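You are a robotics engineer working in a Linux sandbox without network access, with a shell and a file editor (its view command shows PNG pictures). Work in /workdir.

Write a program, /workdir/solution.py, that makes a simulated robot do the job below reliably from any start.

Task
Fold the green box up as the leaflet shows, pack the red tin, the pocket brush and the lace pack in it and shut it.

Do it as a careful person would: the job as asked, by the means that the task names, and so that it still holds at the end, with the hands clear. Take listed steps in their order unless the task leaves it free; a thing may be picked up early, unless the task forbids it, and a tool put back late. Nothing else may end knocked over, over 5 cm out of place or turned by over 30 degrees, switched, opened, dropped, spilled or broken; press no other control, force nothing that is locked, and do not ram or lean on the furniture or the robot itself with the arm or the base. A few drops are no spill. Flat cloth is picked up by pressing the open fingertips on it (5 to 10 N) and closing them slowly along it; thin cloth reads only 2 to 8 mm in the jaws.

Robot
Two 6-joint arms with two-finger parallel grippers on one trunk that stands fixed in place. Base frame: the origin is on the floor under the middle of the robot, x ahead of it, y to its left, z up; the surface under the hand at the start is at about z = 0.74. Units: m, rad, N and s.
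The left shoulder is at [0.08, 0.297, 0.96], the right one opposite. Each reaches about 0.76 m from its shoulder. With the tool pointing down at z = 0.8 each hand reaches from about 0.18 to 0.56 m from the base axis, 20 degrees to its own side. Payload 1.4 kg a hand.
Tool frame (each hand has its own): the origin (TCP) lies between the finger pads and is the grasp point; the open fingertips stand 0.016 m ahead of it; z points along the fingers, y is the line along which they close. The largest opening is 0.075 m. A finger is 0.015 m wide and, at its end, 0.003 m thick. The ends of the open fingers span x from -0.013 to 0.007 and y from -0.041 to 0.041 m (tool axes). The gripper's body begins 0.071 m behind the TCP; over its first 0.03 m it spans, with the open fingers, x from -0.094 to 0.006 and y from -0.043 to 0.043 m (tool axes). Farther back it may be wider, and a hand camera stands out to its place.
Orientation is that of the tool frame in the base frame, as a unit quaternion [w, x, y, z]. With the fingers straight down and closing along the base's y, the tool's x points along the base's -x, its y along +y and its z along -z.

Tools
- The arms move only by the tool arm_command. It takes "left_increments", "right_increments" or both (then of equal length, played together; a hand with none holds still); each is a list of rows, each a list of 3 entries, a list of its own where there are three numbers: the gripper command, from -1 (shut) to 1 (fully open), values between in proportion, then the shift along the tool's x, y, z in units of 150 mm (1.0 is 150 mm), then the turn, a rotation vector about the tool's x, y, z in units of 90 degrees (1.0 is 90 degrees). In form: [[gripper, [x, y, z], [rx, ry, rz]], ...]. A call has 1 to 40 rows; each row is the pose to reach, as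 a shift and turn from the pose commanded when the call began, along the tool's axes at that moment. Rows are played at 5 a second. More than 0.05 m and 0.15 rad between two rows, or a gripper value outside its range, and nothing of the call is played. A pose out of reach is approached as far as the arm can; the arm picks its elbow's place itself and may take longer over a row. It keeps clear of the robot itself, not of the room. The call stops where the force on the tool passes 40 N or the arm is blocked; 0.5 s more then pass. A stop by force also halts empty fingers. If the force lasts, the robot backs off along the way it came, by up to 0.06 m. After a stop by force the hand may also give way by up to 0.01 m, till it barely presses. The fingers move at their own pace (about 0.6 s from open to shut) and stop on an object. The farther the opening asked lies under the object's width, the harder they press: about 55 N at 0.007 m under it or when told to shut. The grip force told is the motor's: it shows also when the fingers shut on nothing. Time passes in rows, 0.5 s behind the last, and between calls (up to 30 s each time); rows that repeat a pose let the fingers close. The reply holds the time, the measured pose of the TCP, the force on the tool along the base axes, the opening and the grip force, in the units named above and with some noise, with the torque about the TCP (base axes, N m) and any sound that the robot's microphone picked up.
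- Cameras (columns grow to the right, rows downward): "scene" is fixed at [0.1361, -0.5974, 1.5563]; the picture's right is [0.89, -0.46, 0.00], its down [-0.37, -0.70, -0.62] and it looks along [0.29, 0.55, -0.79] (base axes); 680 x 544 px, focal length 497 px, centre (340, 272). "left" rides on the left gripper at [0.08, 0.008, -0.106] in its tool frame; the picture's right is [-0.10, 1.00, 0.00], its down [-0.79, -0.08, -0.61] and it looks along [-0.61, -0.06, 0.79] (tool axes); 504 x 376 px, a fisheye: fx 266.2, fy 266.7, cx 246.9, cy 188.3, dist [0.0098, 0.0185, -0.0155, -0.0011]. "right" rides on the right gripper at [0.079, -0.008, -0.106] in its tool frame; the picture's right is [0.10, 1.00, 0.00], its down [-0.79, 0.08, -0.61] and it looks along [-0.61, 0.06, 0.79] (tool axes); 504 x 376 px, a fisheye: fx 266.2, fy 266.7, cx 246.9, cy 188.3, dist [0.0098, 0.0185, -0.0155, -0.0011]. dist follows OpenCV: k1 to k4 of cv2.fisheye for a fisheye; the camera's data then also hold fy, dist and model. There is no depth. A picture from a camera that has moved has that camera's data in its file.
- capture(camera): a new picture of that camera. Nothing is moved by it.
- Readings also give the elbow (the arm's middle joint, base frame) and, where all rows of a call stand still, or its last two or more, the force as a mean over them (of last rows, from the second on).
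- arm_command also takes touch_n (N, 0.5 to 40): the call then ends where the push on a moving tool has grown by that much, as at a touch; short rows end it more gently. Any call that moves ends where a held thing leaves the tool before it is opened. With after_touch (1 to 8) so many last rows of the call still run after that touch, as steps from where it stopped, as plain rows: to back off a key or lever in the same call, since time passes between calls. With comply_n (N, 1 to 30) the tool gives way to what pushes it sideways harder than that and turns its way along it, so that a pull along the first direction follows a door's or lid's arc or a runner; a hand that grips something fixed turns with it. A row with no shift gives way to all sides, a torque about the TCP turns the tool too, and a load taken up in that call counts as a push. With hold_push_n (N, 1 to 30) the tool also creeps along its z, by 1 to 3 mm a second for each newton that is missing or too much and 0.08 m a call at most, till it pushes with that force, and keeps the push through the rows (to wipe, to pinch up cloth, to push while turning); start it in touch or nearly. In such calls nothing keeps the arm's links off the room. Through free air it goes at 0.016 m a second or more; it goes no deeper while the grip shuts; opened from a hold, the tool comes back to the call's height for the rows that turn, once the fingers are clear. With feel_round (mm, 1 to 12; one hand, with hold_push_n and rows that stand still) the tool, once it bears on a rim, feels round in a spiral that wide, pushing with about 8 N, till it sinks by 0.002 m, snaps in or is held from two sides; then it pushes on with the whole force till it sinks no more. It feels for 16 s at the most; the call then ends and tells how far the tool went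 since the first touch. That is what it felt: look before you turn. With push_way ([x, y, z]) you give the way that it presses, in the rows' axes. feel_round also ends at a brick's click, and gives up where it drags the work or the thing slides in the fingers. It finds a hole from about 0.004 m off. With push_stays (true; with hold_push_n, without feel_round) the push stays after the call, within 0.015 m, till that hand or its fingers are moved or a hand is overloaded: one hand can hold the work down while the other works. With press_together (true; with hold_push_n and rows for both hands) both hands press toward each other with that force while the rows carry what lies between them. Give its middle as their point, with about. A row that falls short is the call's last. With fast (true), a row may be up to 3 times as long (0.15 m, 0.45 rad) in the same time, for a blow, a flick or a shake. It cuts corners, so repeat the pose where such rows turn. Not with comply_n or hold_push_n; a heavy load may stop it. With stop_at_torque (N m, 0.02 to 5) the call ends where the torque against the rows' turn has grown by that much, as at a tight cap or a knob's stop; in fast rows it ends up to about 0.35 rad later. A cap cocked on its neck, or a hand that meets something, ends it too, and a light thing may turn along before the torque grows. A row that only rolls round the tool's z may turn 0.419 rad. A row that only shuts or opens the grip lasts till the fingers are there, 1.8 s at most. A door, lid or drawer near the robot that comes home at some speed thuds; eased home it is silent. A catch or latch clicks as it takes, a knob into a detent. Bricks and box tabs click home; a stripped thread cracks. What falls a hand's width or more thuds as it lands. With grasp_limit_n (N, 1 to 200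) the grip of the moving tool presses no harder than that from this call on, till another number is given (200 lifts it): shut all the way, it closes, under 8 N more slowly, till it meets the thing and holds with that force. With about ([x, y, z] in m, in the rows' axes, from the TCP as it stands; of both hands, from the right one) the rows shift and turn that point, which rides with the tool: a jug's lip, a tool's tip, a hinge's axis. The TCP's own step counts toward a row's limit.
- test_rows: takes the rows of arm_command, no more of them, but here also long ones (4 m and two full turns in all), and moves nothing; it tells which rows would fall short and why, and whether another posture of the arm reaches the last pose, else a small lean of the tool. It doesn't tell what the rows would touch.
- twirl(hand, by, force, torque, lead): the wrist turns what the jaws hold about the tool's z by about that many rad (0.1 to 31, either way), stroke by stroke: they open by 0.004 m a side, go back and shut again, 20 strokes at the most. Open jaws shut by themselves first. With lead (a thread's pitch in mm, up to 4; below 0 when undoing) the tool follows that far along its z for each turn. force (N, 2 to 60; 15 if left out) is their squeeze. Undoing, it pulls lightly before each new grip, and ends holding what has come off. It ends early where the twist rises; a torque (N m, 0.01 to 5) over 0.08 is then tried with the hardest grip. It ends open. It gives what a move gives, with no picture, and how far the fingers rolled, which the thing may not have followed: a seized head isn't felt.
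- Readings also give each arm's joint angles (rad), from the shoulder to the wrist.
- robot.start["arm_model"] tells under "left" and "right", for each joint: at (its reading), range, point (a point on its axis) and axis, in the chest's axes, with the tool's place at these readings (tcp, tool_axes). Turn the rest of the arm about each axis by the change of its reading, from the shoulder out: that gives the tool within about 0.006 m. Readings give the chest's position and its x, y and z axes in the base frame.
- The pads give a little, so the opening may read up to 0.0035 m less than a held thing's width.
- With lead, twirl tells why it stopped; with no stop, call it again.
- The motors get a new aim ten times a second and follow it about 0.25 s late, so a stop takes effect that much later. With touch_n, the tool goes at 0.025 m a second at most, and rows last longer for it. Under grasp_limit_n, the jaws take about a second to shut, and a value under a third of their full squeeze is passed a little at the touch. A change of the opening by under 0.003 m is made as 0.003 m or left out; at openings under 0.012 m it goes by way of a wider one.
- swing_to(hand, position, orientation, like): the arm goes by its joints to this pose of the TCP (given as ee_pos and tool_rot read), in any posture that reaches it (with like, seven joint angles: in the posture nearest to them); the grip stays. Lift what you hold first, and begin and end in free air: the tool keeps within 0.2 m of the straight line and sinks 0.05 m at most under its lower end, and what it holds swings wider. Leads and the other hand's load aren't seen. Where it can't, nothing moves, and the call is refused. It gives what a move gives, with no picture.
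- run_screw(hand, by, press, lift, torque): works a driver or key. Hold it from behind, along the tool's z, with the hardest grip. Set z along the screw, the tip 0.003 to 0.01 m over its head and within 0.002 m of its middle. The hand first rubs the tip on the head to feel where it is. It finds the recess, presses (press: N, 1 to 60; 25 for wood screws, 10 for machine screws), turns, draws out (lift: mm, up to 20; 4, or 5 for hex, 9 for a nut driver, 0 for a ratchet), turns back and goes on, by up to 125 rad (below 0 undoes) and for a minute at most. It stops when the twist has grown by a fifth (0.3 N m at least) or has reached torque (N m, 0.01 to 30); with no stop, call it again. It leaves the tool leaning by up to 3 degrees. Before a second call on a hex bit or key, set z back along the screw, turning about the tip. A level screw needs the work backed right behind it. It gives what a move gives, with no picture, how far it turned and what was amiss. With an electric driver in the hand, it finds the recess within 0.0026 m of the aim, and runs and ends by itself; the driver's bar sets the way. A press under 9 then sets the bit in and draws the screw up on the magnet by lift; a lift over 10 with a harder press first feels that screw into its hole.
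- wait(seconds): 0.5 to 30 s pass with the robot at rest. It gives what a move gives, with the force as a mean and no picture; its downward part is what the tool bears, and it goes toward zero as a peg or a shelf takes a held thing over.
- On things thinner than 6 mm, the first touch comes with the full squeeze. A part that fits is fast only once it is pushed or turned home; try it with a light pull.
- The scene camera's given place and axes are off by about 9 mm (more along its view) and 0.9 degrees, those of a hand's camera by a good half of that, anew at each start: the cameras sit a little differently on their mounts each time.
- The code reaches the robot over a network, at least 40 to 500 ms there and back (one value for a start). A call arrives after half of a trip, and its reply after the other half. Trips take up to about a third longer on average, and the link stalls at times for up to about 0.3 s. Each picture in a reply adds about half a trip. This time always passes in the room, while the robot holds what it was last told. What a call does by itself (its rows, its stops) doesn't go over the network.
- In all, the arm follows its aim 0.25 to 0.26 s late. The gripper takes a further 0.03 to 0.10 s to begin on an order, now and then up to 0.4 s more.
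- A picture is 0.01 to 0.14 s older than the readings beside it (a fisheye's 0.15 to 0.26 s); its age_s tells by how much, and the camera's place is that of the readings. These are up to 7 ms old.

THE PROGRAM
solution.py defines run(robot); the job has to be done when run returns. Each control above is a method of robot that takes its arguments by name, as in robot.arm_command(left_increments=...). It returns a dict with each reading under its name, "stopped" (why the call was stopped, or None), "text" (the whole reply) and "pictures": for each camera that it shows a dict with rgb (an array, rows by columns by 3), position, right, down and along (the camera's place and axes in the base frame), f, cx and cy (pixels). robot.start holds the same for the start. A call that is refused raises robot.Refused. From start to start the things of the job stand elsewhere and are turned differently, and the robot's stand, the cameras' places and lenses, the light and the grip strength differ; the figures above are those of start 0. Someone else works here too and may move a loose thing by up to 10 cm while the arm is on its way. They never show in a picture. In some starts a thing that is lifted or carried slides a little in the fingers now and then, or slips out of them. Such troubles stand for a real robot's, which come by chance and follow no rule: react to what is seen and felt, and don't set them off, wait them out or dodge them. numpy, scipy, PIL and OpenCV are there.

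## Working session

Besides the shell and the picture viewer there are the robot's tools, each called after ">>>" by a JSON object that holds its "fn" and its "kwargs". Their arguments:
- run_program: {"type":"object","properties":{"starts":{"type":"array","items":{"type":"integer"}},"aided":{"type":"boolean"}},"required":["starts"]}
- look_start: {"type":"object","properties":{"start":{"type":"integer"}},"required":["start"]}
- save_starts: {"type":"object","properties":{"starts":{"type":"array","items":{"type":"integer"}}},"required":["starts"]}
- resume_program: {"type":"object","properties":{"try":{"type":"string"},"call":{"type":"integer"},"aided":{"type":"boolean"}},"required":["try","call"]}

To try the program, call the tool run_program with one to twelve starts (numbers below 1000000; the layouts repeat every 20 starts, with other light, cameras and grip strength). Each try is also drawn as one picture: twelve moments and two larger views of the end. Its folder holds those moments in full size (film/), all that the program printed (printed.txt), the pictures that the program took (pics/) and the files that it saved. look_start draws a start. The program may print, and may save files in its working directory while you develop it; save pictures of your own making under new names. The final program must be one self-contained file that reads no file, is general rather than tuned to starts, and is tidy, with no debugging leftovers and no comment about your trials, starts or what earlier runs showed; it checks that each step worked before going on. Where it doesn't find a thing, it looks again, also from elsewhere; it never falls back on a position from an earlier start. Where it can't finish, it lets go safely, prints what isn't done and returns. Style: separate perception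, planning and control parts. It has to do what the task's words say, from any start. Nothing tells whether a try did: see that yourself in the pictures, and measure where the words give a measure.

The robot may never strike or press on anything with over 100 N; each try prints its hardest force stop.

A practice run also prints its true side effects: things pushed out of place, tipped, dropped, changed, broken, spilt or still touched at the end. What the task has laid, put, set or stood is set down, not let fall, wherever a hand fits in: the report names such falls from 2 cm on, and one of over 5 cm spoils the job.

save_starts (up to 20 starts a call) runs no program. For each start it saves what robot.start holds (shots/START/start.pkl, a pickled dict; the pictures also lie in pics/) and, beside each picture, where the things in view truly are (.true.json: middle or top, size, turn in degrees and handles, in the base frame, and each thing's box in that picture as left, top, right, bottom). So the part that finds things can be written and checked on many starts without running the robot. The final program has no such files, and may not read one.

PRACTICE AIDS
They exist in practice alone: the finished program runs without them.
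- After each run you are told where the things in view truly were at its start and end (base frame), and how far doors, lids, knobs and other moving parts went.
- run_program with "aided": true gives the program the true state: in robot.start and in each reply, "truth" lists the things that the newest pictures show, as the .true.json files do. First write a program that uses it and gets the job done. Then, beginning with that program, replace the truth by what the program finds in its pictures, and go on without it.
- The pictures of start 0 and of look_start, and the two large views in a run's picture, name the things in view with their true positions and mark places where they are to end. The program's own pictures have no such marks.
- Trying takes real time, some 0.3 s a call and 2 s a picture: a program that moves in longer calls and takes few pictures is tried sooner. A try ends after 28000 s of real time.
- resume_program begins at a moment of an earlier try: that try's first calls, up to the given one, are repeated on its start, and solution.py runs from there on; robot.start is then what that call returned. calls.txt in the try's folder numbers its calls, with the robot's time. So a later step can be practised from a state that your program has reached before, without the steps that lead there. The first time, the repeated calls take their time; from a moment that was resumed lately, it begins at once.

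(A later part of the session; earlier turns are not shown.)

```bash
cd /workdir; cat src/f_folds.py
```

```text
# =============================================================================
# Planning: the strokes that fold a crease
# =============================================================================

KEEP = 0.57  # the share of a held fold that the card keeps
HOOKED = 82  # the front wall stands this steeply only while the inner wall hooks over the ears
GOODS_SQUEEZE = 9.0


def polar(radius, degrees):
    return radius * np.array([math.cos(math.radians(degrees)), math.sin(math.radians(degrees))])


def spaced(first, last, step):
    return np.linspace(first, last, max(1, math.ceil(abs(last - first) / step)) + 1)


class Stance:
    """How a hand stands at a crease: spun about its fingers, and tilted along the crease.

    Points are (x, z) in mm in the crease's frame; `lean` turns the hand the way the crease folds.
    """

    def __init__(self, crease, spin, tilt):
        self.crease = crease
        self.R = turn((1, 0, 0), tilt) @ axes_zy(-UP, (1, 0, 0)) @ turn(UP, spin)
        self.outer = round(self.R[0, 1])
        slope = self.R[2, 0] if abs(tilt) < 60 else 0
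        self.corner = TIP[0] if abs(slope) < 0.05 else TIP_CORNERS[int(slope < 0)]

    def way(self, point, lean, gap, finger=0, opening=None, force=(0, 0)):
        """Puts the outer (1) or inner (-1) fingertip, or the middle between them (0), on a point."""
        at = (self.corner, self.outer * finger * gap / 2, 16)
        way = place(self.crease.R @ turn((0, -1, 0), lean) @ self.R, self.crease([point[0] * MM, 0, point[1] * MM]),
                    gap if opening is None else opening, at)
        return way.pushing(self.crease.R @ [force[0], 0, force[1]], at)


def pry(stance, length, angle, top):
    """Lifts a panel off the table: one fingertip presses it by the crease, the other grips its edge."""
    foot, gap = 5.0, length - 5.0

    def held(lean, opening, press):
        point = polar(foot + lean / 12, lean) + polar(1.5, lean + 90)
        return stance.way(point, lean - 3, gap, -1, opening, (0, -press))

    def spread(height, inner=0.0, outer=0.0):
        way = stance.way((foot - 2, height), -2.7, gap + 8, -1, force=(0, -inner))
        return way.pushing(-UP * outer, (stance.corner, stance.outer * (gap + 8) / 2, 16))

    eased = 0.55 * top + 8
    gripping = held(0, 0, 20).pushing(-UP * 3, (stance.corner, stance.outer * gap / 2, 16))
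    return [Stroke([spread(30 + length * math.sin(math.radians(angle))), spread(10)], 10),
            Stroke([spread(1.5), spread(1.5, 20, 3)], 5),
            Stroke([gripping] * 3, 10, hold=0.5, grasp_limit_n=7), Stroke([held(2, 0, 21)] * 3, 10, hold=0.5, grasp_limit_n=16),
            Stroke([held(lean, 0, 21) for lean in spaced(2, top, 10)], 6, hold=2.0 if top > 45 else 7.0),
            Stroke([held(eased, 0, 18)], 10),
            Stroke([held(eased, gap + 12, 6), held(eased, gap + 12, 0).backed(25)], 10, grasp_limit_n=200)]


def swing(stance, radius, angle, top, press, hold):
    """Turns a clamped panel about its crease, holds it there, eases it back and lets go."""
    def held(at, gap=0, force=0):
        return stance.way(polar(radius, at), at - 90, gap).pushing(-UP * force)

    rest = max(KEEP * top + 3, min(angle, 80))
    return [Stroke([held(at, 0, press) for at in spaced(angle, top, 12)], 11, hold=hold),
            Stroke([held(at) for at in spaced(top, rest, 12)] + [held(rest, gap) for gap in (12, 20, 28)], 12)]


def raise_and_swing(stance, length, angle, top):
    """Shuts the jaws on a half-raised panel while lifting with its edge, then swings it on to `top`."""
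    depth = min(length * math.sin(math.radians(angle)) - 3, 24)

    def closing(at, slack=0.0, force=0.0):
        gap = depth / math.tan(math.radians(at)) + 3 / math.sin(math.radians(at))
        tip = polar(length, at) + [1.5 + slack, -depth]
        return stance.way(tip, 0, min(gap + 2 * slack, 75), 1, force=(0, -force))

    around = closing(angle, 6)
    gaps = spaced(depth / math.tan(math.radians(angle)), 0, 3.5)
    strokes = [Stroke([around.backed(depth + 15), around], 10),
               Stroke([closing(math.degrees(math.atan2(depth, gap)), 0, 3) for gap in gaps], 6),
               *swing(stance, length - depth, 90, top, 4, 7.0)]
    return strokes + [Stroke([strokes[-1].ways[-1].backed(depth + 15)], 15)]


def fold_over(stance, length, angle, top, steepest):
    """One fingertip stands on the parent panel while the other closes on a standing panel and presses it far over."""
    foot = min(57, 66 - length * math.cos(math.radians(angle)))
    stand, flat = np.array([-foot, 2.8]), steepest + 90

    def way(at, slack=0.0, press=1.0):
        late = max(at - flat, 0) / (top - flat)
        if late:
            span = polar(polar(1, flat) @ stand, at) + polar(1.5, at - 90) - stand
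            lean, gap = math.degrees(math.atan2(span[1], span[0])), np.linalg.norm(span)
        else:
            lean = np.interp(at, (angle, 105), (4, steepest))
            gap = min((polar(length, at) - stand) @ polar(1, lean) + 1.5 + slack, 75)
        held = stance.way(stand, lean, gap, -1, gap - late * press, press * np.array([-4 * late, -20 + 10 * late]))
        return held.pushing(-UP * 18 * late * press, (stance.corner, stance.outer * gap / 2, 16))

    around, free = way(angle, 12, 0), way(angle, 75, 0)
    return [Stroke([around.backed(length + 12), around.backed(8)], 10), Stroke([around, way(angle, 12)], 5),
            Stroke([way(at) for at in np.r_[spaced(angle, flat, 10), spaced(flat, top, 9)[1:]]], 5, hold=8.0),
            Stroke([way(at, 2, 0.7) for at in spaced(top, 100, 15)[1:]] + [free, free.backed(length + 12)], 10)]


def press_over(stance, length, angle, top):
    """Presses on the edge of a standing panel and walks it over and down."""
    def on_edge(at, force, above=0.0):
        tip = polar(length, at) + [1.5, 1.5 * abs(math.cos(math.radians(at))) + above]
        return stance.way(tip, 0, 0, force=(-0.25 * force if at < 115 else 0, -force))

    rest = KEEP * top
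    return [Stroke([on_edge(angle, 0, 25), on_edge(angle, 0, 5)], 10),
            Stroke([on_edge(angle, 0), on_edge(angle + 2, 5)], 4),
            Stroke([on_edge(at, np.interp(at, (110, 150), (5, 8))) for at in spaced(angle, top, 12)[1:]], 6, hold=9.0,
                   firm=10, settle=1.2),
            Stroke([on_edge(at, 0) for at in spaced(top, rest + 15, 10)] + [on_edge(rest + 15, 0, 25)], 8)]


def ear_radius(stance):
    """How far from its crease an ear is held, so that the slanted edge of the finger stays clear of the side wall."""
    slant = stance.R @ [-1, 0, -1]
    return max(36.0, 21.5 - 22 * slant[2] / abs(slant[1]))


def roll_ear(stance, angle, top):
    """Clamps an upright ear from above and rolls it about its crease."""
    around = stance.way(polar(ear_radius(stance), angle), angle - 90, 30)
    strokes = [Stroke([around.backed(40), around], 10), *swing(stance, ear_radius(stance), angle, top, 2, 6.0)]
    return strokes + [Stroke([strokes[-1].ways[-1].backed(40)], 15)]


def carry(stance, angle, lean, shift):
    """Clamps a standing wall and slides the whole box by a rigid shift."""
    opening = 28 + 24 * abs(math.cos(math.radians(angle - lean)))
    around, held = stance.way(polar(46, angle) - polar(12, 90 + lean), lean, opening), stance.way(polar(34, 90 + lean), lean, 0)
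    count = math.ceil(max(np.linalg.norm((shift @ held.pose).minus(held.pose) * [1, 1, 1, 0, 0, 0.3]) / 0.03, 1))
    ways = [Way((held.pose.towards(shift @ held.pose, share)).shifted(UP * MM), 0.0) for share in np.arange(count + 1) / count]
    free = around.moved(shift)
    return [Stroke([around.backed(40), around], 10), Stroke([held] * 2, 4), Stroke(ways, 12), Stroke([free] * 2, 4),
            Stroke([free.backed(40)], 12)]


def on_inner(stance, up, over, down, inset, lean, slack):
    """Puts the inner fingertip on the inner wall, `inset` mm from its edge, the outer one `slack` mm off the front wall."""
    top, slope, across = polar(PANELS["front"].length, up), up + over + down, polar(1, lean)
    edge = top + polar(PANELS["rim"].length, up + over) + polar(PANELS["inner"].length, slope)
    slope = max(slope, 105 + lean)
    tip = edge - polar(inset, slope) + polar(3, slope - 90) + polar(2.1, lean - 45)
    gap = (top + polar(1.5, up - 90) - tip) @ across + slack
    return stance.way(tip, lean, float(np.clip(min(gap, (tip[1] - 8) / max(-across[1], 0.01)), 0, 75)), -1)


def through(make, stance, *stages):
    """Waypoints made from rows of values, and from those between the rows."""
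    columns = np.array(stages, float).T
    return [make(stance, *(np.interp(at, range(len(stages)), column) for column in columns))
            for at in spaced(0, len(stages) - 1, 0.34)]


def raise_front(stance, pried):
    """Raises the front wall by the inner wall's edge, then anew from close by the rim, so that the rim's crease gives."""
    rising = through(on_inner, stance, (0, 0, pried, 18, -30, -75), (35, 6, pried + 8, 18, -30, -75),
                     (65, 8, pried + 12, 18, -30, -75), (88, 8, 33, 17, -30, -75))
    outward = stance.crease.R[:, 0] * MM
    again = through(on_inner, stance, (32, 0, 20, 50, -30, 10), (60, 2, 22, 50, -30, 15), (90, 5, 25, 50, -25, 20))
    before, off, anew = (Way(way.pose.shifted(outward * 12), way.opening) for way in (rising[0], rising[3], again[0]))
    return [Stroke([before.raised(35), before]), Stroke(rising, 8, hold=3.0, firm=8), Stroke(rising[-3:3:-2] + [off, anew]),
            Stroke(again, 8, firm=8),
            Stroke(through(on_inner, stance, (90, 15, 36, 50, -22, 18), (90, 50, 40, 50, -12, 14), (90, 84, 35, 48, -5, 8)), 4,
                   firm=15, settle=1.5)]


def push_front(stance, angle):
    """The outer finger stands up a front wall that has sprung back, the inner one reaching over it."""
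    def behind(up, off=0.0):
        return stance.way(polar(PANELS["front"].length, up) - polar(11, max(up, 60)) + polar(2 + off, up - 90), -30, 70, 1)

    return [Stroke([behind(angle, 12).backed(35), behind(angle, 12)]),
            Stroke([behind(up) for up in spaced(angle, 90, 10)], 6, firm=6),
            Stroke([stance.way((1.5, 48), lean, gap, 1) for lean, gap in ((-25, 52), (-12, 44), (-4, 42))], 5, firm=6)]


def click_tabs(stance):
    """Squeezes the tabs over the base to their slots, then leans the hand so that its inner finger draws them down into them."""
    def pinch(gap):
        return stance.way((0, 18), 2, gap, 1, gap if gap > 10 else 0)

    def lever(lean, squeeze, press=16):
        gap = (9.8 + 40 * math.sin(math.radians(lean))) / math.cos(math.radians(lean))
        held = stance.way(np.array([1.5, PANELS["front"].length]) + polar(40, lean - 90), lean, gap, 1, 0, (0, -press))
        held.wrench[3:] += stance.crease.R @ [0, -44 * MM * squeeze, 0]
        return held

    free = stance.way((-6, 22), 0, 75)
    return [Stroke([pinch(gap) for gap in (19, 15, 9.8, 9.8, 9.8, 9.8)], 5, grasp_limit_n=30),
            Stroke([lever(0, 0), lever(0, 20), lever(3, 30), lever(5, 30), lever(7, 30)], 5, until_click=True),
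            Stroke([lever(lean, 45) for lean in (8, 10, 12, 13)], 5, until_click=True, grasp_limit_n=45),
            Stroke([lever(5, 20, 8), stance.way((-3.4, 19), 0, 25)] + [free] * 3 + [free.backed(70)], 12, grasp_limit_n=200)]


def roll_over(stance, front, inner):
    """Raises the front wall, rolls the inner wall down behind the ears and clicks its tabs home."""
    rolling = through(on_inner, stance, (90, 86, 34, 36, -2, 3), (90, 90, 42, 18, 0, 0), (90, 90, 50, 14, 2, 0),
                      (90, 90, 62, 14, 2, 0), (90, 88, 74, 14, 2, 0))
    if front >= HOOKED:
        before = on_inner(stance, 90, 90, 42, 18, 0, 8)
        rising, rolling = [Stroke([before.raised(50), before])], rolling[4:]
    else:
        rising = raise_front(stance, min(inner, 25)) if front < 25 else push_front(stance, front)
    return [*rising, Stroke(rolling, 5, firm=10, within=18), *click_tabs(stance)]


def lid_point(back, lid, along, off):
    """A point so many mm along the lid and off its outside, in the frame of the back wall's crease."""
    return polar(PANELS["back"].length, back) + polar(along, back + lid) + polar(off, back + lid - 90)


def flap_point(back, lid, flap, along, off):
    slope = back + lid + flap
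    return lid_point(back, lid, PANELS["lid"].length, 0) + polar(along, slope) + polar(off, slope - 90)


def lift_lid(box, along, spin, tilt, top):
    """Starts the back wall's crease: the clamped flap lifts the lid off the table, pulling it straight."""
    back, lid, flap = (box.angles[name] for name in ("back", "lid", "flap"))

    def held(at, gap=0, pull=0):
        folds = {"back": at, "lid": lid + pull * 3}
        stance = Stance(box.folded(folds).crease("flap", along), spin, tilt)
        return stance.way(polar(26, flap), flap - 90, gap, force=(pull, 0)).folding(folds)

    rest = KEEP * top - 9
    return [Stroke([held(back, 28).backed(40), held(back, 28)], 10), Stroke([held(back)] * 2),
            Stroke([held(at, 0, min(at - back, 16) / 8) for at in spaced(back, top, 8)], 12, hold=5.0),
            Stroke([held(at) for at in spaced(top, rest, 8)] + [held(rest, 32)] * 2 + [held(rest, 32).backed(45)], 14)]


def on_lid(stance, folds, lean, gap, off=0.0, force=0.0):
    """Puts the rear fingertip on the outside of the lid, or its flank under the lid's edge while that is low."""
    edge, slope = lid_point(folds["back"], folds["lid"], PANELS["lid"].length, 0), folds["back"] + folds["lid"]
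    slope = max(slope, 106 + lean)
    blunt = 3 * max(1 - gap / 6, 0) * max(math.sin(math.radians(lean - slope + 270)), 0)
    tip = edge - polar(min(48, edge[1] - 18), slope) + polar(3 + blunt + off, slope - 90) + polar(2.1, lean - 135)
    return stance.way(tip, lean, gap, 1, force=polar(force, slope + 105)).folding(folds)


def raise_back(stance, back, lid, top):
    """Stands the back wall up by pushing on the lid, holds it there and lets it spring back."""
    def way(wall, bend=0.0, off=0.0, force=0.0):
        return on_lid(stance, {"back": wall, "lid": lid + bend}, -50, 0, off, force)

    rest = KEEP * top - 7
    return [Stroke([way(back, 0, 14).backed(50), way(back, 0, 14)], 10),
            Stroke([way(wall, min(wall - back, 12), 0, 2) for wall in spaced(back, top, 9)], 9, hold=7.0, firm=5),
            Stroke([way(wall) for wall in spaced(top, rest, 10)] + [way(rest, 0, 18), way(rest, 0, 18).backed(60)], 14)]


def shut(stance, back, lid, flap):
    """Pushes the lid over with the rear fingertip; the front one folds the flap in behind the rim."""
    def way(wall, cover, lean, gap, off=0.0, force=0.0, tuck=flap):
        return on_lid(stance, {"back": wall, "lid": cover, "flap": tuck}, lean, gap, off, force)

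    def tucking(cover, tuck, force):
        reach = lid_point(90, cover, 105, 3) - flap_point(90, cover, tuck, 33, 3)
        lean, gap = math.degrees(math.atan2(reach[1], reach[0])), np.linalg.norm(reach) - 3
        push = polar(force, cover + 255)
        return way(90, cover, lean, gap, 0, 1, tuck).pushing(stance.crease.R @ [push[0], 0, push[1]],
                                                             (stance.corner, -stance.outer * gap / 2, 16))

    bent = min(lid + (90 - back) / 3, 50)
    before, flush = way(back, lid, -50, 0, 15), way(90, 90, 0, 51, tuck=90)
    rising = [way(wall, np.interp(wall, (back, 90), (lid, bent)), -50, 0, 0, 1.5) for wall in spaced(back, 90, 8)]
    over = [way(90, cover, -48, 0, 0, 2) for cover in spaced(bent, 55, 8)[1:]]
    return [Stroke([before.backed(50), before], 10), Stroke(rising + over, 8, firm=5),
            Stroke([way(90, 55, -42, 72, 0, 2), way(90, 58, -22, 72, 0, 2), tucking(60, flap, 0)], 6, firm=5),
            Stroke([tucking(61, tuck, 5) for tuck in spaced(flap, 114, 11)[1:]], 5, firm=7, settle=1.5),
            Stroke([tucking(cover, 114, 5) for cover in spaced(61, 76, 4)[1:]], 5, firm=7, within=7),
            Stroke([way(90, 79, 14, 54, 0, 2, 95), way(90, 84, 0, 54, 0, 3, 92)], 5),
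            Stroke([flush.pushing(-UP * force) for force in (4, 12)], 5, hold=1.5),
            Stroke([flush, flush.raised(60), flush.raised(140)], 10)]


def pin(R, point, force, drag, hold):
    """Presses the fingertips on a point of the card, and takes them off again."""
    down = place(R, point, 0)
    approach = [down.raised(12).backed(55), down.raised(8)]
    return [Stroke(approach, 15),
            Stroke([down, down.pushing(-UP * force), down.pushing(drag - UP * force)], 6, hold, within=28),
            Stroke([down] + approach[::-1], 15)]


def grip_on(item, R):
    """The tool pose whose pads lie over the middle of an item, the fingertips just clear of what it rests on."""
    pad, half = np.array([-3, 0, 8]) * MM, item.half[1]
    lowest = min((R @ (np.array([x * MM, y, TIP_AHEAD]) - pad))[2] for x in TIP_CORNERS for y in (-half, half))
    return Pose(item.pose.p + UP * (3 * MM - item.half[2] - lowest) - R @ pad, R)


def pick(item, R):
    around = Way(grip_on(item, R), min(2 * item.half[1] + 26 * MM, MAX_GAP))
    held = Way(around.pose, 2 * item.half[1])
    return [Stroke([around.backed(20).raised(30), around.backed(20), around], 8),
            Stroke([held] * 7, carrying=True, grasp_limit_n=GOODS_SQUEEZE),
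            Stroke([held.raised(20), held.backed(20).raised(30)], carrying=True)]


def put(pose, width):
    held, free = Way(pose, width), Way(pose, width + 10 * MM)
    return [Stroke([held.backed(40).raised(45), held.backed(20).raised(10), held.raised(8)], carrying=True),
            Stroke([held, held.pushing(-UP * 2)], 4, carrying=True), Stroke([free] * 4, grasp_limit_n=200),
            Stroke([free.backed(20), free.backed(40).raised(45)], 10)]


def rake(item, way, distance, tilt, spin):
    """Draws an item some way nearer with the fingertips hooked behind it."""
    R = axes_zx(-UP - way * math.tan(math.radians(tilt)), way) @ turn(UP, spin)
    corner, hook = (TIP_CORNERS[1], 0, 16) if spin == 0 else TIP, 8 * MM
    behind = abs(way @ item.pose.R[:, :2]) @ item.half[:2] + hook * math.tan(math.radians(tilt + (spin != 0) * 12))
    first, last = (place(R, item.pose.p + way * (along - behind) + UP * (item.half[2] - hook), 0, corner)
                   for along in (-8 * MM, distance))
    return [Stroke([first.raised(25).backed(15), first.raised(14), first], 8), Stroke([last], 6),
            Stroke([last.raised(14), last.raised(25).backed(15)], 8)]
```

```bash
cd /workdir; cat src/g_actions.py src/h_control.py
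```

```text
# =============================================================================
# Planning: the options for each step
# =============================================================================

SIDES = [("side", 1), ("side", -1)]
WINGS = [("wing", 1), ("wing", -1)]
FRONT_EARS = [("front ear", 1), ("front ear", -1)]
BACK_EARS = [("back ear", 1), ("back ear", -1)]
FRONT = ["front", "rim", "inner"] + FRONT_EARS
LID = ["back", "lid", "flap"] + WINGS
SPINS = (0, 90, 180, 270)


def both(*values):
    return [sign * value for value in values for sign in ((1, -1) if value else (1,))]


def handles(box):
    """The walls by which the box can be slid about."""
    return [name for name in SIDES if box.angles[name] > 55]


def stances(box, name, spins, tilts, alongs, per_degree=1 / 150):
    creases = {along: box.crease(name, along) for along in alongs}
    return [(abs(tilt) * per_degree + abs(along) / 400, Stance(creases[along], spin, tilt))
            for spin, tilt, along in itertools.product(spins, tilts, alongs)]


def presses(box, spots, leans, tilts, spins, force, drag=0.0, hold=0.0):
    """Options for pressing on a spot of the box, the hand leaning over to its front; earlier values are preferred."""
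    def make(spot, lean, tilt, spin):
        R = box.pose.R @ turn((1, 0, 0), lean) @ turn((0, 1, 0), tilt) @ axes_zy(-UP, (1, 0, 0)) @ turn(UP, spin)
        return pin(R, box.at(*spot), force, box.way(0, 1, 0) * drag, hold)

    return [Option(k / 40 + j / 20 + abs(tilt) / 200, make, spot, lean, tilt, spin)
            for (k, spot), (j, lean), tilt, spin in itertools.product(enumerate(spots), enumerate(leans), tilts, spins)]


def pry_action(box, name):
    return Action("pry", [Option(penalty + (50 - lean) / 33, pry, stance, PANELS[name].length, box.angles[name], lean)
                          for penalty, stance in stances(box, name, (0, 180), both(0, 7, 15), both(0, 20), 1 / 18)
                          for lean in (50, 42, 35)], family(name), {name: 21})


def swing_action(box, name, tops):
    return Action("swing", [Option(penalty + (tops[0] - top) / 120, raise_and_swing, stance, PANELS[name].length,
                                   box.angles[name], top, outcome={name: KEEP * top + 2})
                            for penalty, stance in stances(box, name, (0, 180), both(0, 20, 35), both(0, 25))
                            for top in tops], family(name))


def press_action(box, name):
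    return Action("press", [Option(penalty, press_over, stance, PANELS[name].length, box.angles[name], 150)
                            for penalty, stance in stances(box, name, (90, -90), both(0, 20), both(0, 20))],
                  family(name), dict.fromkeys(family(name), -18) | {name: 90})


def fold_over_action(box, name):
    return Action("fold", [Option(penalty + (38 - lean) / 50, fold_over, stance, PANELS[name].length, box.angles[name], 158, lean)
                           for penalty, stance in stances(box, name, (0, 180), both(0, 15), both(0, 20))
                           for lean in (38, 32)], family(name), {name: 93})


def crease_action(box, name):
    """The next stage in creasing a panel that lies on the table. The card keeps only part of each fold."""
    angle = box.angles[name]
    if angle < 14:
        return pry_action(box, name)
    if name in SIDES:
        tops = (140,) if handles(box) else (140, 130, 120, 112)
        return swing_action(box, name, tops) if angle < 77 else press_action(box, name)
    if name in WINGS:
        return swing_action(box, name, (128, 120)) if angle < 60 else fold_over_action(box, name)
    return swing_action(box, name, (125,))


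def ear_action(box, name):
    angle, up = box.angles[name], np.sign(box.crease(name).R[2, 1])
    spots = [(0, -180, 3), (60, -185, 3), (-60, -185, 3)] if box.angles["front"] < HOOKED else [(x, -78, 62) for x in both(0, 50)]
    pins = Pins(presses(box, spots, (25, 45), both(0, 25), SPINS, 7)
                + presses(box, [(0, 180, 3), (0, 250, 3)], (-25, -45), both(0, 25), SPINS, 7), FRONT + ["lid"])
    grips = [(tilt, Stance(box.crease(name, up * 8), spin, tilt - up * 90)) for spin in (0, 180) for tilt in both(0, 10, 20)]
    return Action("ear", [Option(abs(tilt) / 150 + (152 - top) / 30, roll_ear, stance, angle, top, pins=pins,
                                 outcome={name: KEEP * top + 2})
                          for tilt, stance in grips if ear_radius(stance) < 46 for top in (152, 146, 138)],
                  [name, PANELS[name].parent])


def roll_action(box):
    pins = Pins(presses(box, [(0, 30, 3), (0, 18, 3)], (-25, -18, -32), both(0, 20), (90, 270), 11), ["base"], during=slice(1, -3))
    return Action("roll", [Option(penalty, roll_over, stance, box.angles["front"], box.angles["inner"], pins=pins)
                           for penalty, stance in stances(box, "front", (0, 180), both(0, 12, 25, 35), (0,))],
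                  FRONT, dict.fromkeys(FRONT, 90))


def seat_action(box, force):
    spots = [(x, -76, 65) for x in both(0, 30)]
    return Action("seat", presses(box, spots, (-10, -20, 0), both(0, 20, 35), SPINS, force), FRONT)


def base_pins(box, folds):
    return Pins(presses(box, [(0, y, 3) for y in (5, -10, 20)], (25, 32, 18), both(0, 15), SPINS, 12),
                ["base"], folds)


def lift_action(box):
    pins = base_pins(box, {"back": 55})
    return Action("lift", [Option((50 - top) / 40 + abs(tilt) / 150 + abs(along) / 400, lift_lid, box, along, spin, tilt, top,
                                  pins=pins)
                           for top, spin, tilt, along in itertools.product((50, 42), (0, 180), both(0, 15, 30), both(0, 25))],
                  LID, {"back": 18})


def raise_action(box):
    back, lid = box.angles["back"], box.angles["lid"]
    pins = {top: base_pins(box, {"back": top, "lid": lid + 12}) for top in (89, 82, 75)}
    return Action("raise", [Option(penalty + (89 - top) / 40, raise_back, stance, back, lid, top, pins=pins[top])
                            for penalty, stance in stances(box, "back", (0, 180), both(0, 15, 30), (0,))
                            for top in pins], LID, {"back": 42})


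def shut_action(box, slips=0):
    if box.angles["back"] + box.angles["lid"] > 162:
        spots = [(x, -50, 65) for x in both(0, 25)]
        return Action("press shut", presses(box, spots, both(0, 15), both(0, 20), SPINS, 15, hold=5.0), LID,
                      dict.fromkeys(LID, 90))
    pins = {side: Pins(presses(box, [(side * x, min(2 * slips - 71, -67), 63) for x in (35, 48)], (70, 64, 76), both(0, 20), (90, 270), 16, 3),
                       FRONT, {"back": 90, "lid": 55}, slice(2, 5)) for side in (1, -1)}
    return Action("shut", [Option(abs(tilt) / 150 + abs(along) / 200, shut, Stance(box.crease("back", along), spin, tilt),
                                  *(box.angles[name] for name in LID[:3]), pins=pins[np.sign(along)])
                           for spin, tilt, along in itertools.product((0, 180), both(0, 10, 20, 28), both(25, 40))],
                  LID + FRONT, dict.fromkeys(LID + BACK_EARS, 90))


def drag_action(box, goal):
    shift = goal @ box.pose.inverse()
    return Action("drag", [Option(penalty + abs(90 + lean - box.angles[name]) / 150, carry, stance, box.angles[name], lean, shift)
                           for name in handles(box) for lean in both(0, 18) if 90 + lean - box.angles[name] < 36
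                           for penalty, stance in stances(box, name, (0, 180), both(0, 20, 35), both(0, 25))], SIDES)


def item_yaws(name):
    return range(0, 360, 30 if name == "red tin" else 180)


def pick_action(name, item):
    def make(yaw, tilt, lean):
        spun = Slab(item.pose @ Pose(R=turn(UP, yaw)), 2 * item.half)
        return pick(spun, spun.pose.R @ turn((1, 0, 0), lean) @ turn((0, 1, 0), tilt) @ DOWN)

    return Action("pick", [Option(abs(tilt) / 150 + abs(lean) / 50, make, yaw, tilt, lean)
                           for yaw, tilt, lean in itertools.product(item_yaws(name), both(0, 12, 24, 34), both(0, 8))],
                  [name, "board"])


def rake_action(name, item, hand, distance):
    inward = unit((ARM_BASE[hand] - item.pose.p) * [1, 1, 0])
    way = item.pose.R[:, 1] * np.sign(item.pose.R[:, 1] @ inward)
    way = way if way @ inward > 0.6 else inward
    return Action("rake", [Option(tilt / 150 + abs(spin) / 900, rake, item, way, distance, tilt, spin)
                           for tilt, spin in itertools.product((10, 20, 28, 36, 44, 52), both(0, 90))],
                  [name, "board"], hands=[hand])


def put_action(box, name, hand, grip):
    """`grip` is the item's pose in the tool's frame. The flat goods lie on the robot's side of the box, the tin beyond."""
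    near, size = -np.sign(box.pose.R[0, 0]), GOODS[name]
    x, y = {"red tin": (-45, 6), "pocket brush": (30, 34), "lace pack": (30, -19)}[name]

    def make(yaw, dx, dy, lean):
        tipped = turn((1, 0, 0), lean)
        lift = CARD + size[2] / 2 + size[1] / 2 * abs(tipped[2, 1])
        pose = box.pose @ Pose(((x + dx) * near * MM, (y + dy) * MM, lift), turn(UP, yaw) @ tipped)
        return put(pose @ grip.inverse(), size[1])

    shifts = [(0, 0), (0, -16), (0, 16)] if name == "red tin" else [(0, 0), (-4, 3)]
    return Action("put", [Option(math.hypot(*shift) / 200 + abs(lean) / 60, make, yaw, *shift, lean)
                          for yaw, shift, lean in itertools.product(item_yaws(name), shifts, both(0, 8, 15))],
                  ["base", name], hands=[hand])


def plan_transfer(planner, name, least):
    """The worth of the best pair of a pick and a put for an item, the plan for that pick, and the grip that it gives."""
    item, best = planner.slabs[name], (least, None, None)
    action = pick_action(name, item)
    for option, hand in itertools.product(sorted(action.options, key=lambda option: option.penalty), HANDS):
        taking = planner.plan(Action("pick", [option], action.touched, hands=[hand]), max(best[0] + option.penalty, 0.15))
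        if taking:
            grip = taking.strokes[1].ways[0].pose.inverse() @ item.pose
            setting = planner.plan(put_action(planner.box, name, hand, grip), max(best[0], 0.05))
            if setting and setting.worth > best[0]:
                best = (min(taking.worth, setting.worth), taking, grip)
    return best


# =============================================================================
# Control
# =============================================================================

class Arms:
    """Both arms, moved by true tool poses in the base frame."""

    def __init__(self, robot):
        self.robot, self.reply = robot, robot.start
        self.calibration = {hand: Calibration(hand) for hand in HANDS}
        self.commanded = {hand: self.read(hand) for hand in HANDS}
        self.way = {hand: Way(self.pose(hand), self.gap(hand)) for hand in HANDS}
        self.effort = {hand: np.zeros(3) for hand in HANDS}
        self.adrift, self.carrying, self.clicks = set(), dict.fromkeys(HANDS, False), 0

    def read(self, hand):
        return Pose.from_quaternion(self.reply[hand + "_ee_pos"], self.reply[hand + "_tool_rot"])

    def pose(self, hand):
        return self.calibration[hand].true(self.read(hand))

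    def gap(self, hand):
        return self.reply[hand + "_finger_gap"]

    def lag(self, hand):
        """From where a hand's fingertips are to where they should be."""
        tip = np.array(TIP) * MM
        return self.way[hand].pose(tip) - self.pose(hand)(tip)

    def holding(self, hand):
        return self.gap(hand) > 10 * MM

    def force(self, hand):
        return np.array(self.reply.get(hand + "_mean force", self.reply[hand + "_contact_force"]))

    def recalibrate(self, calibration):
        self.calibration = calibration
        for hand in HANDS:
            self.way[hand] = Way(calibration[hand].true(self.commanded[hand]), self.way[hand].opening)

    def command(self, hand, way, rounds=3):
        """The motor pose that holds a waypoint: the soft joints are wound up to give its wrench."""
        read = self.calibration[hand].read(way.pose, rounds)
        if not way.wrench.any():
            return read
        posture = Posture(hand, read)
        return posture.turned(read, posture.torques(way.wrench, read.p) / JOINT_STIFFNESS)

    def rows(self, hand, path):
        start = self.commanded[hand]
        return [[-1.0 if self.carrying[hand] else min(1.0, max(-1.0, 2 * way.opening / MAX_GAP - 1)),
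                 (start.R.T @ (pose.p - start.p) / 0.15).tolist(),
                 (rotation_vector(start.R.T @ pose.R) / (math.pi / 2)).tolist()] for pose, way in path]

    def interpolate(self, hand, ways, speed):
        path = [(self.commanded[hand], self.way[hand])]
        for way in ways:
            begin = path[-1][1]
            changes = np.array([way.pose.minus(begin.pose), self.command(hand, way).minus(path[-1][0])])
            count = max(1, math.ceil(np.linalg.norm(changes[:, :3], axis=1).max() / (speed * MM) - 1e-6),
                        math.ceil(np.linalg.norm(changes[:, 3:], axis=1).max() / min(0.135, speed / 100)))
            for share in np.arange(1, count + 1) / count:
                between = Way(begin.pose.towards(way.pose, share), begin.opening + (way.opening - begin.opening) * share,
                              begin.wrench + (way.wrench - begin.wrench) * share)
                path.append((self.command(hand, between), between))
        return path[1:]

    def move(self, ways, speed=42, **options):
        """Moves the hands through their waypoints together. Returns why it stopped, if it did."""
        paths = {hand: self.interpolate(hand, own, speed) for hand, own in ways.items()}
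        count = max(map(len, paths.values()))
        paths = {hand: path + path[-1:] * (count - len(path)) for hand, path in paths.items()}
        for first in range(0, count, 40):
            part = {hand: path[first:first + 40] for hand, path in paths.items()}
            self.reply = self.robot.arm_command(
                **{hand + "_increments": self.rows(hand, path) for hand, path in part.items()}, **options)
            stopped, text, idle = self.reply["stopped"], self.reply["text"], dict(self.way)
            self.clicks += "".join(re.findall(r"heard:.*", text)).count("click")
            short = re.search(r"hand out of reach.*?row (\d+).*", text)
            for hand, path in part.items():
                self.commanded[hand], self.way[hand] = path[int(short[1]) - 1 if short else -1]
            if stopped or short:
                self.adrift.update(HANDS)
            for hand in HANDS if stopped else ():
                self.commanded[hand], self.way[hand] = self.read(hand), Way(self.pose(hand), self.way[hand].opening)
            slipped = re.search(r"stopped in row (\d+).*left the tool", text)
            if slipped and not short:
                left = {hand: [way for _, way in path[first + int(slipped[1]) - 1:]] for hand, path in paths.items()}
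                return self.move({hand: [way] for hand, way in idle.items() if way.wrench.any()} | left, speed, **options)
            if stopped or short:
                return stopped or short[0]
        return None

    def follow(self, hand, ways, speed, limit, settle=0.0, **options):
        """Moves a hand from waypoint to waypoint, adding the force (up to `limit`) that keeps its tips on the path."""
        for count, way in enumerate(ways + ways[-1:] * (6 if settle else 0)):
            stopped = self.move({hand: [way.pushing(self.effort[hand])]}, speed, **options)
            if stopped:
                return stopped
            error = self.lag(hand)
            spent = np.linalg.norm(self.effort[hand]) > 0.99 * limit
            if count >= len(ways) - 1 and (np.linalg.norm(error) < settle * MM or spent):
                break
            effort = self.effort[hand] + 0.8 * Posture(hand, self.read(hand)).stiffness(way.pose(np.array(TIP) * MM)) @ error
            self.effort[hand] = effort * min(1.0, limit / np.linalg.norm(effort))
        return None

    def click_home(self, hand, ways, speed, **options):
        """Moves a hand from waypoint to waypoint until both tabs have clicked."""
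        for way in ways:
            stopped = None if self.clicks >= 2 else self.move({hand: [way, way]}, speed, **options)
            if stopped:
                return stopped
        return None

    def let_go(self, hand):
        """Eases a hand off whatever it holds or presses."""
        here, self.carrying[hand] = Way(self.pose(hand), min(self.gap(hand) + 0.02, MAX_GAP)), False
        self.move({hand: [here, here, here.backed(30), here.backed(40).raised(30)]}, 12, grasp_limit_n=200)

    def travel(self, hand, ways):
        """Moves a hand through free air, and makes sure of its commanded pose if that was in doubt."""
        stopped = self.move({hand: ways})
        pose = self.commanded[hand]
        if not stopped and (hand in self.adrift or np.linalg.norm(self.read(hand).p - pose.p) > 6 * MM):
            try:
                self.reply = self.robot.swing_to(hand=hand, position=pose.p.tolist(), orientation=pose.quaternion(),
                                                 like=list(self.reply[hand + "_joint angles"]))
                self.adrift.discard(hand)
            except self.robot.Refused:
                pass
        return stopped

    def wait(self, seconds):
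        self.reply = self.robot.wait(seconds=seconds)

    def play(self, hand, strokes):
        """Plays strokes until one is stopped. Returns why, if one was."""
        for stroke in strokes:
            self.carrying[hand] = stroke.carrying
            if stroke.firm:
                stopped = self.follow(hand, stroke.ways, stroke.speed, stroke.firm, **stroke.options)
            elif stroke.until_click:
                stopped = self.click_home(hand, stroke.ways, stroke.speed, **stroke.options)
            else:
                stopped, self.effort[hand] = self.move({hand: stroke.ways}, stroke.speed, **stroke.options), np.zeros(3)
            if stopped or np.linalg.norm(self.lag(hand)) > stroke.within * MM:
                return stopped or "off its path"
            if stroke.hold:
                self.wait(stroke.hold)
        return None


class Cameras:
    """Takes pictures, with what is known of each camera's place and colour cast."""

    def __init__(self, arms):
        self.arms, self.tints, self.scene = arms, {}, None

    def view(self, name, picture):
        view, arms = View(picture, name, self.tints.get(name)), self.arms
        if name in HANDS:
            view.read = arms.read(name)
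        self.place(view)
        if name == "scene":
            view.block_slab(ROBOT_PLATE)
        for hand in HANDS:
            view.block(*arm_balls(hand, arms.pose(hand), arms.gap(hand)), own=hand == name)
        return view

    def place(self, view):
        if view.name in HANDS:
            arm = self.arms.calibration[view.name]
            view.pose = arm.true(view.read) @ arm.mount(view.read.inverse() @ view.given)
        if self.scene:
            view.pose, view.doubt = (view.pose, (MM, 0.004)) if view.name in HANDS else (self.scene, (MM, 0.001))

    def look(self, name):
        if name in HANDS:
            self.arms.wait(0.5)
        return self.view(name, self.arms.robot.capture(camera=name)["pictures"][name])
```

```bash
cd /workdir; cat dev/harness.py dev/x1.py dev/all.py dev/sub.py
```

```text
import pickle, os, re, sys, time, glob
np.set_printoptions(precision=1,suppress=True,linewidth=200)
class Spy:
    """dev wrapper: prints unusual reply lines, collects truth"""
    def __init__(s,robot):
        s._r=robot; s.start=robot.start; s.Refused=robot.Refused; s.truth={}; s.n=0; s._note(robot.start)
    def _note(s,rep):
        for t in rep.get('truth') or []: s.truth[t['name']]=t
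        s.fresh=[t['name'] for t in rep.get('truth') or []]
    def __getattr__(s,name):
        def f(**k):
            rep=getattr(s._r,name)(**k); s._note(rep); s.n+=1
            if name!='capture':
                for l in rep['text'].split('\n'):
                    if not re.match(r'(stops so far|left_|right_|chest|time_s|(left|right) joints allow)',l): log('  !',s.n,name,l[:200])
            return rep
        return f
def log(*a):
    with open('log.txt','a') as f: print(*a,file=f)
def ckname(r): return '/workdir/ck/%.1f_%s.pkl'%(r['time_s'],'_'.join('%.3f'%v for v in r['left_ee_pos']+r['right_ee_pos']))
def enc(o):
    if isinstance(o,Pose): return ('Pose',o.p,o.R)
    if isinstance(o,Box): return ('Box',enc(o.pose),o.angles)
    if isinstance(o,Slab): return ('Slab',enc(o.pose),o.half*2)
    if isinstance(o,dict): return {k:enc(v) for k,v in o.items()}
    if isinstance(o,list): return [enc(v) for v in o]
    return o
def dec(o):
    if isinstance(o,tuple) and isinstance(o[0],str) and o[0] in('Pose','Box','Slab'): return Pose(o[1],o[2]) if o[0]=='Pose' else {'Box':Box,'Slab':Slab}[o[0]](dec(o[1]),o[2])
    if isinstance(o,dict): return {k:dec(v) for k,v in o.items()}
    if isinstance(o,list): return [dec(v) for v in o]
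    return o
def overlay(view,box,name=None):
    im=np.ascontiguousarray(view.rgb[...,::-1]).copy(); im=cv2.resize(im,None,fx=1.5,fy=1.5)
    im[cv2.resize(view.blocked,None,fx=1.5,fy=1.5)>.5,0]|=64
    for n,f in box.frames().items():
        P=f(EDGES[n][0]); uv=view.project(P); d=np.linalg.norm(P-view.pose.p,axis=1); vis=cast(box.frames(),view.pose.p,(P-view.pose.p)/d[:,None])[0]>d-.005
        for u,v in zip(uv,vis):
            if v and abs(u).max()<2000: cv2.circle(im,(int((u[0]*1.5+.25)*16),int((u[1]*1.5+.25)*16)),16,(0,0,255),-1,shift=4)
    if name: cv2.imwrite(name,im)
    return im
NAMES={'front':'front wall','rim':'wall top','inner':'inner wall','back':'back wall','lid':'lid','flap':'lid flap'}
for _s,_n in((1,'right'),(-1,'left')): NAMES|={('side',_s):_n+' side',('front ear',_s):_n+' front ear',('back ear',_s):_n+' back ear',('wing',_s):_n+' lid wing'}
def tangles(robot):
    out={k:robot.truth['green box '+n]['now'] for k,n in NAMES.items() if 'green box '+n in robot.truth}
    for n,t in robot.truth.items():
        if 'flap' in n and 'now' in t: out['flap']=t['now']
    return out
def short(n): return n[:2] if isinstance(n,str) else ''.join(w[0] for w in n[0].split())+'+-'[n[1]<0]
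def astr(a,ref=None): return ' '.join('%s%.0f'%(short(k),v) for k,v in a.items() if abs(v-(ref[k] if ref else 0))>1.5)
def pstr(p): return '(%.0f,%.0f,%.0f)'%(p.p[0]*1000,p.p[1]*1000,p.yaw()%360)
def encview(v): return {a:enc(b) if a!='blocked' else np.packbits(b>.5) for a,b in v.__dict__.items() if a in('name','given','pose','focal','centre','lens','doubt','read','blocked','tint')}|{'png':cv2.imencode('.png',v.rgb)[1]}
def decview(d):
    v=View.__new__(View); v.__dict__.update(dec(d)); v.rgb=cv2.imdecode(d['png'],1); v.blocked=np.unpackbits(d['blocked']).reshape(v.rgb.shape[:2]).astype(np.float32); v.balance(v.tint)
    if v.name=='scene': v.block_slab(ROBOT_PLATE)
    return v
def load(f):
    d=pickle.load(open(f,'rb')); vs=d.pop('views'); return dec(d)|{'views':[decview(v) for v in vs]}
STEPS='survey raise_sides turn_ears roll_front crease_lid raise_back pack shut'.split()
class Dev(Job):
    """logging, checkpoints and dumps"""
    def __init__(s,robot):
        s.robot=Spy(robot); super().__init__(s.robot); s.step=0; s.off=np.zeros(6); s.count=0; s.tag=''; look=s.cameras.look
        def spy(n): s.seen=look(n); return s.seen
        play=s.arms.play
        def pl(h,S):
            r=play(h,S)
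            if r: log('  stopped',h,r[:40],s.arms.lag(h)*1000)
            return r
        s.arms.play=pl
        s.cameras.look=spy
    def save(s):
        A=s.arms; A.wait(.5)
        d=dict(cal={h:c.values for h,c in A.calibration.items()},cmd=enc(A.commanded),way={h:(enc(w.pose),w.opening,w.wrench) for h,w in A.way.items()},n=s.robot.n,truth=s.robot.truth,
               own=enc({k:v for k,v in s.__dict__.items() if k not in('robot','arms','cameras','planner','seen')}),box=enc(s.box),slabs=enc(s.planner.slabs),tints=s.cameras.tints,scene=enc(s.cameras.scene),clicks=A.clicks)
        pickle.dump(d,open(ckname(A.reply),'wb')); return s.robot.n
    def restore(s,f=None):
        A=s.arms
        if f is None:
            if s.robot.start['time_s']<1: return
            f=ckname(s.robot.start)
            if not os.path.exists(f):
                key=lambda n:np.array([float(v) for v in n[12:-4].split('_')]); f=min(glob.glob('/workdir/ck/*'),key=lambda n:np.abs((key(n)-key(f))*[.001,1,1,1,1,1,1]).sum()); print('nearest ck',f)
        d=pickle.load(open(f,'rb')); s.robot.n=d['n']; s.robot.truth=d['truth']; A.clicks=d['clicks']
        A.calibration={h:Calibration(h,v) for h,v in d['cal'].items()}; A.commanded=dec(d['cmd']); A.way={h:Way(dec(w[0]),*w[1:]) for h,w in d['way'].items()}
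        s.__dict__.update(dec(d['own'])); s.planner.set_box(dec(d['box'])); s.planner.slabs=dec(d['slabs']); s.cameras.tints=d['tints']; s.cameras.scene=dec(d['scene'])
    def dump(s,kind,views,**k):
        s.count+=1; pickle.dump(enc(dict(tag=s.tag,true=tangles(s.robot),truth=s.robot.truth,off=s.off,slabs=s.planner.slabs,board=s.board)|k)|dict(views=[encview(v) for v in views]),open('%s%03d.pkl'%(kind,s.count),'wb'))
    def true_pose(s):
        tb=s.robot.truth['green box']; return Pose.planar(*tb['centre'][:2],.74,tb['yaw'])
    def map_table(s,views):
        if not s.cameras.scene: return super().map_table(views)
        if 'green box' in s.robot.truth: s.off=s.box.pose.minus(s.true_pose())
        s.dump('sur',views,box=s.box); super().map_table(views); L=s.planner.slabs.get('leaflet')
        log('survey',len(views),'box',pstr(s.box.pose),'off',s.off*[1e3,1e3,1e3,57,57,57],'board',s.board and pstr(s.board),'leaflet',L and pstr(L.pose@Pose((-.045,0,-.1275))))
    def perform(s,plan):
        a=plan.option.arguments; s.tag='%s %s r%.2f p%.2f#%d%s'%(plan.action.name,plan.hand[0],plan.rating,plan.option.penalty,plan.action.options.index(plan.option),' pin' if plan.pin else '')
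        return super().perform(plan)
    def observe(s,hand,worked,*outcomes):
        old=s.box; t0=s.arms.reply['time_s']; LAST.clear()
        try: super().observe(hand,worked,*outcomes)
        finally:
            if LAST: s.dump('obs',LAST['views'],box=LAST['guesses'][0],prev=old,hinges=worked,fixed=s.locked,fit=LAST['fit'].box)
        d=(outcomes[0] if outcomes else old).pose.inverse()@s.box.pose; tb=s.robot.truth.get('green box',{}); tr=tangles(s.robot); F=LAST['fit']
        err=' '.join('%s%.0f'%(short(k),tr[k]) for k in tr if abs(s.box.angles[k]-tr[k])>(2.5 if k==worked[0] else 6))
        log('%d t%.0f o%d %s: %s%s | v%d %.2f at %s d %s %.1f%s'%(s.save(),s.arms.reply['time_s'],s.count,s.tag,astr(s.box.angles,old.angles),err and ' TRUE '+err,len(LAST['views']),F.matched/F.expected,pstr(s.box.pose),np.round(d.p[:2]*1000).astype(int),d.yaw(),' TILT %s'%tb['tilt'] if tb.get('tilt',0)>1 else '')); s.tag=''
    def drift(s,hand):
        r=super().drift(hand); s.dump('app',[s.seen],box=s.box); T=s.arms.pose(hand); s.tag+=' ~%s'%('MOVED' if r is None else '%.0f'%(1000*T.apart(r@T,.05))); return r
    def find(s,name):
        try: super().find(name)
        finally: s.dump('goo',[s.seen],box=s.box)
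        log(s.save(),'t%.0f o%d goods'%(s.arms.reply['time_s'],s.count),name,s.box.pose.inverse()(s.planner.slabs[name].pose.p)*1000,s.robot.truth.get(name,{}).get('tilt'))
    def item_drift(s,hand,name):
        p=s.planner.slabs[name].pose; r=super().item_drift(hand,name); s.dump('gap',[s.seen],box=s.box); log('  item drift',r and '%.0f'%(1000*p.apart(r@p,.04))); return r
    def transfer(s,name,taking,grip):
        log('  transfer',taking.action.name,taking.hand,'%.2f'%taking.worth,taking.option.arguments[-3:]); return super().transfer(name,taking,grip)
Aided=Dev
LAST={}; _track=track
def track(views,guesses,*a):
    F=_track(views,guesses,*a); LAST.update(views=views,guesses=guesses,fit=F); return F
def drive(J,last='shut'):
    J.restore()
    try:
        while J.step<=STEPS.index(last):
            getattr(J,STEPS[J.step])(); J.step+=1; log(J.save(),'DONE',STEPS[J.step-1],'t%.0f'%J.arms.reply['time_s'],astr(tangles(J.robot)))
    except Failure as e: log('FAILED',e); print('FAILED',STEPS[J.step],e)
    J.park(*HANDS); J.cameras.look('scene'); print('END',astr(tangles(J.robot)))
def peek(J,tag,h,frame,names,cam='scene'):
    J.cameras.look(cam); A=J.arms; I=frame.inverse(); o=np.array(TIP)*MM; P=A.pose(h)(o); t=tangles(J.robot)
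    print(f"{tag} tip={I(P)*1000} lag={I.R@(P-A.way[h].pose(o))*1000} F={I.R@A.force(h)} gap={A.gap(h)*1000:.1f} eff={I.R@A.effort[h]}",*['%s %.0f'%(short(n),t[n]) for n in names])
def run(robot): drive(Aided(robot))
import glob
for f in sorted(glob.glob('/workdir/src/*.py'))+['/workdir/dev/harness.py']: exec(compile(open(f).read(),f,'exec'))
def offline(ck=None,cls=None,start=9):
    class R: start=None; Refused=Exception
    R.start=pickle.load(open('/workdir/shots/%d/start.pkl'%start,'rb')); J=(cls or Aided)(R())
    if ck is not None: J.restore(max(glob.glob('/workdir/ck/%s*'%ck),key=os.path.getmtime))
    return J
def sub(f,*pairs):
    f=f if '/' in f else '/workdir/src/'+f
    s=open(f).read()
    for a,b in pairs:
        assert a in s,(f,a)
        s=s.replace(a,b)
    open(f,'w').write(s)
def swap(f,start,end,new):
    f=f if '/' in f else '/workdir/src/'+f
    s=open(f).read(); i=s.index(start); j=s.index(end,i+1) if end else len(s)
    open(f,'w').write(s[:i]+new+s[j:])
```

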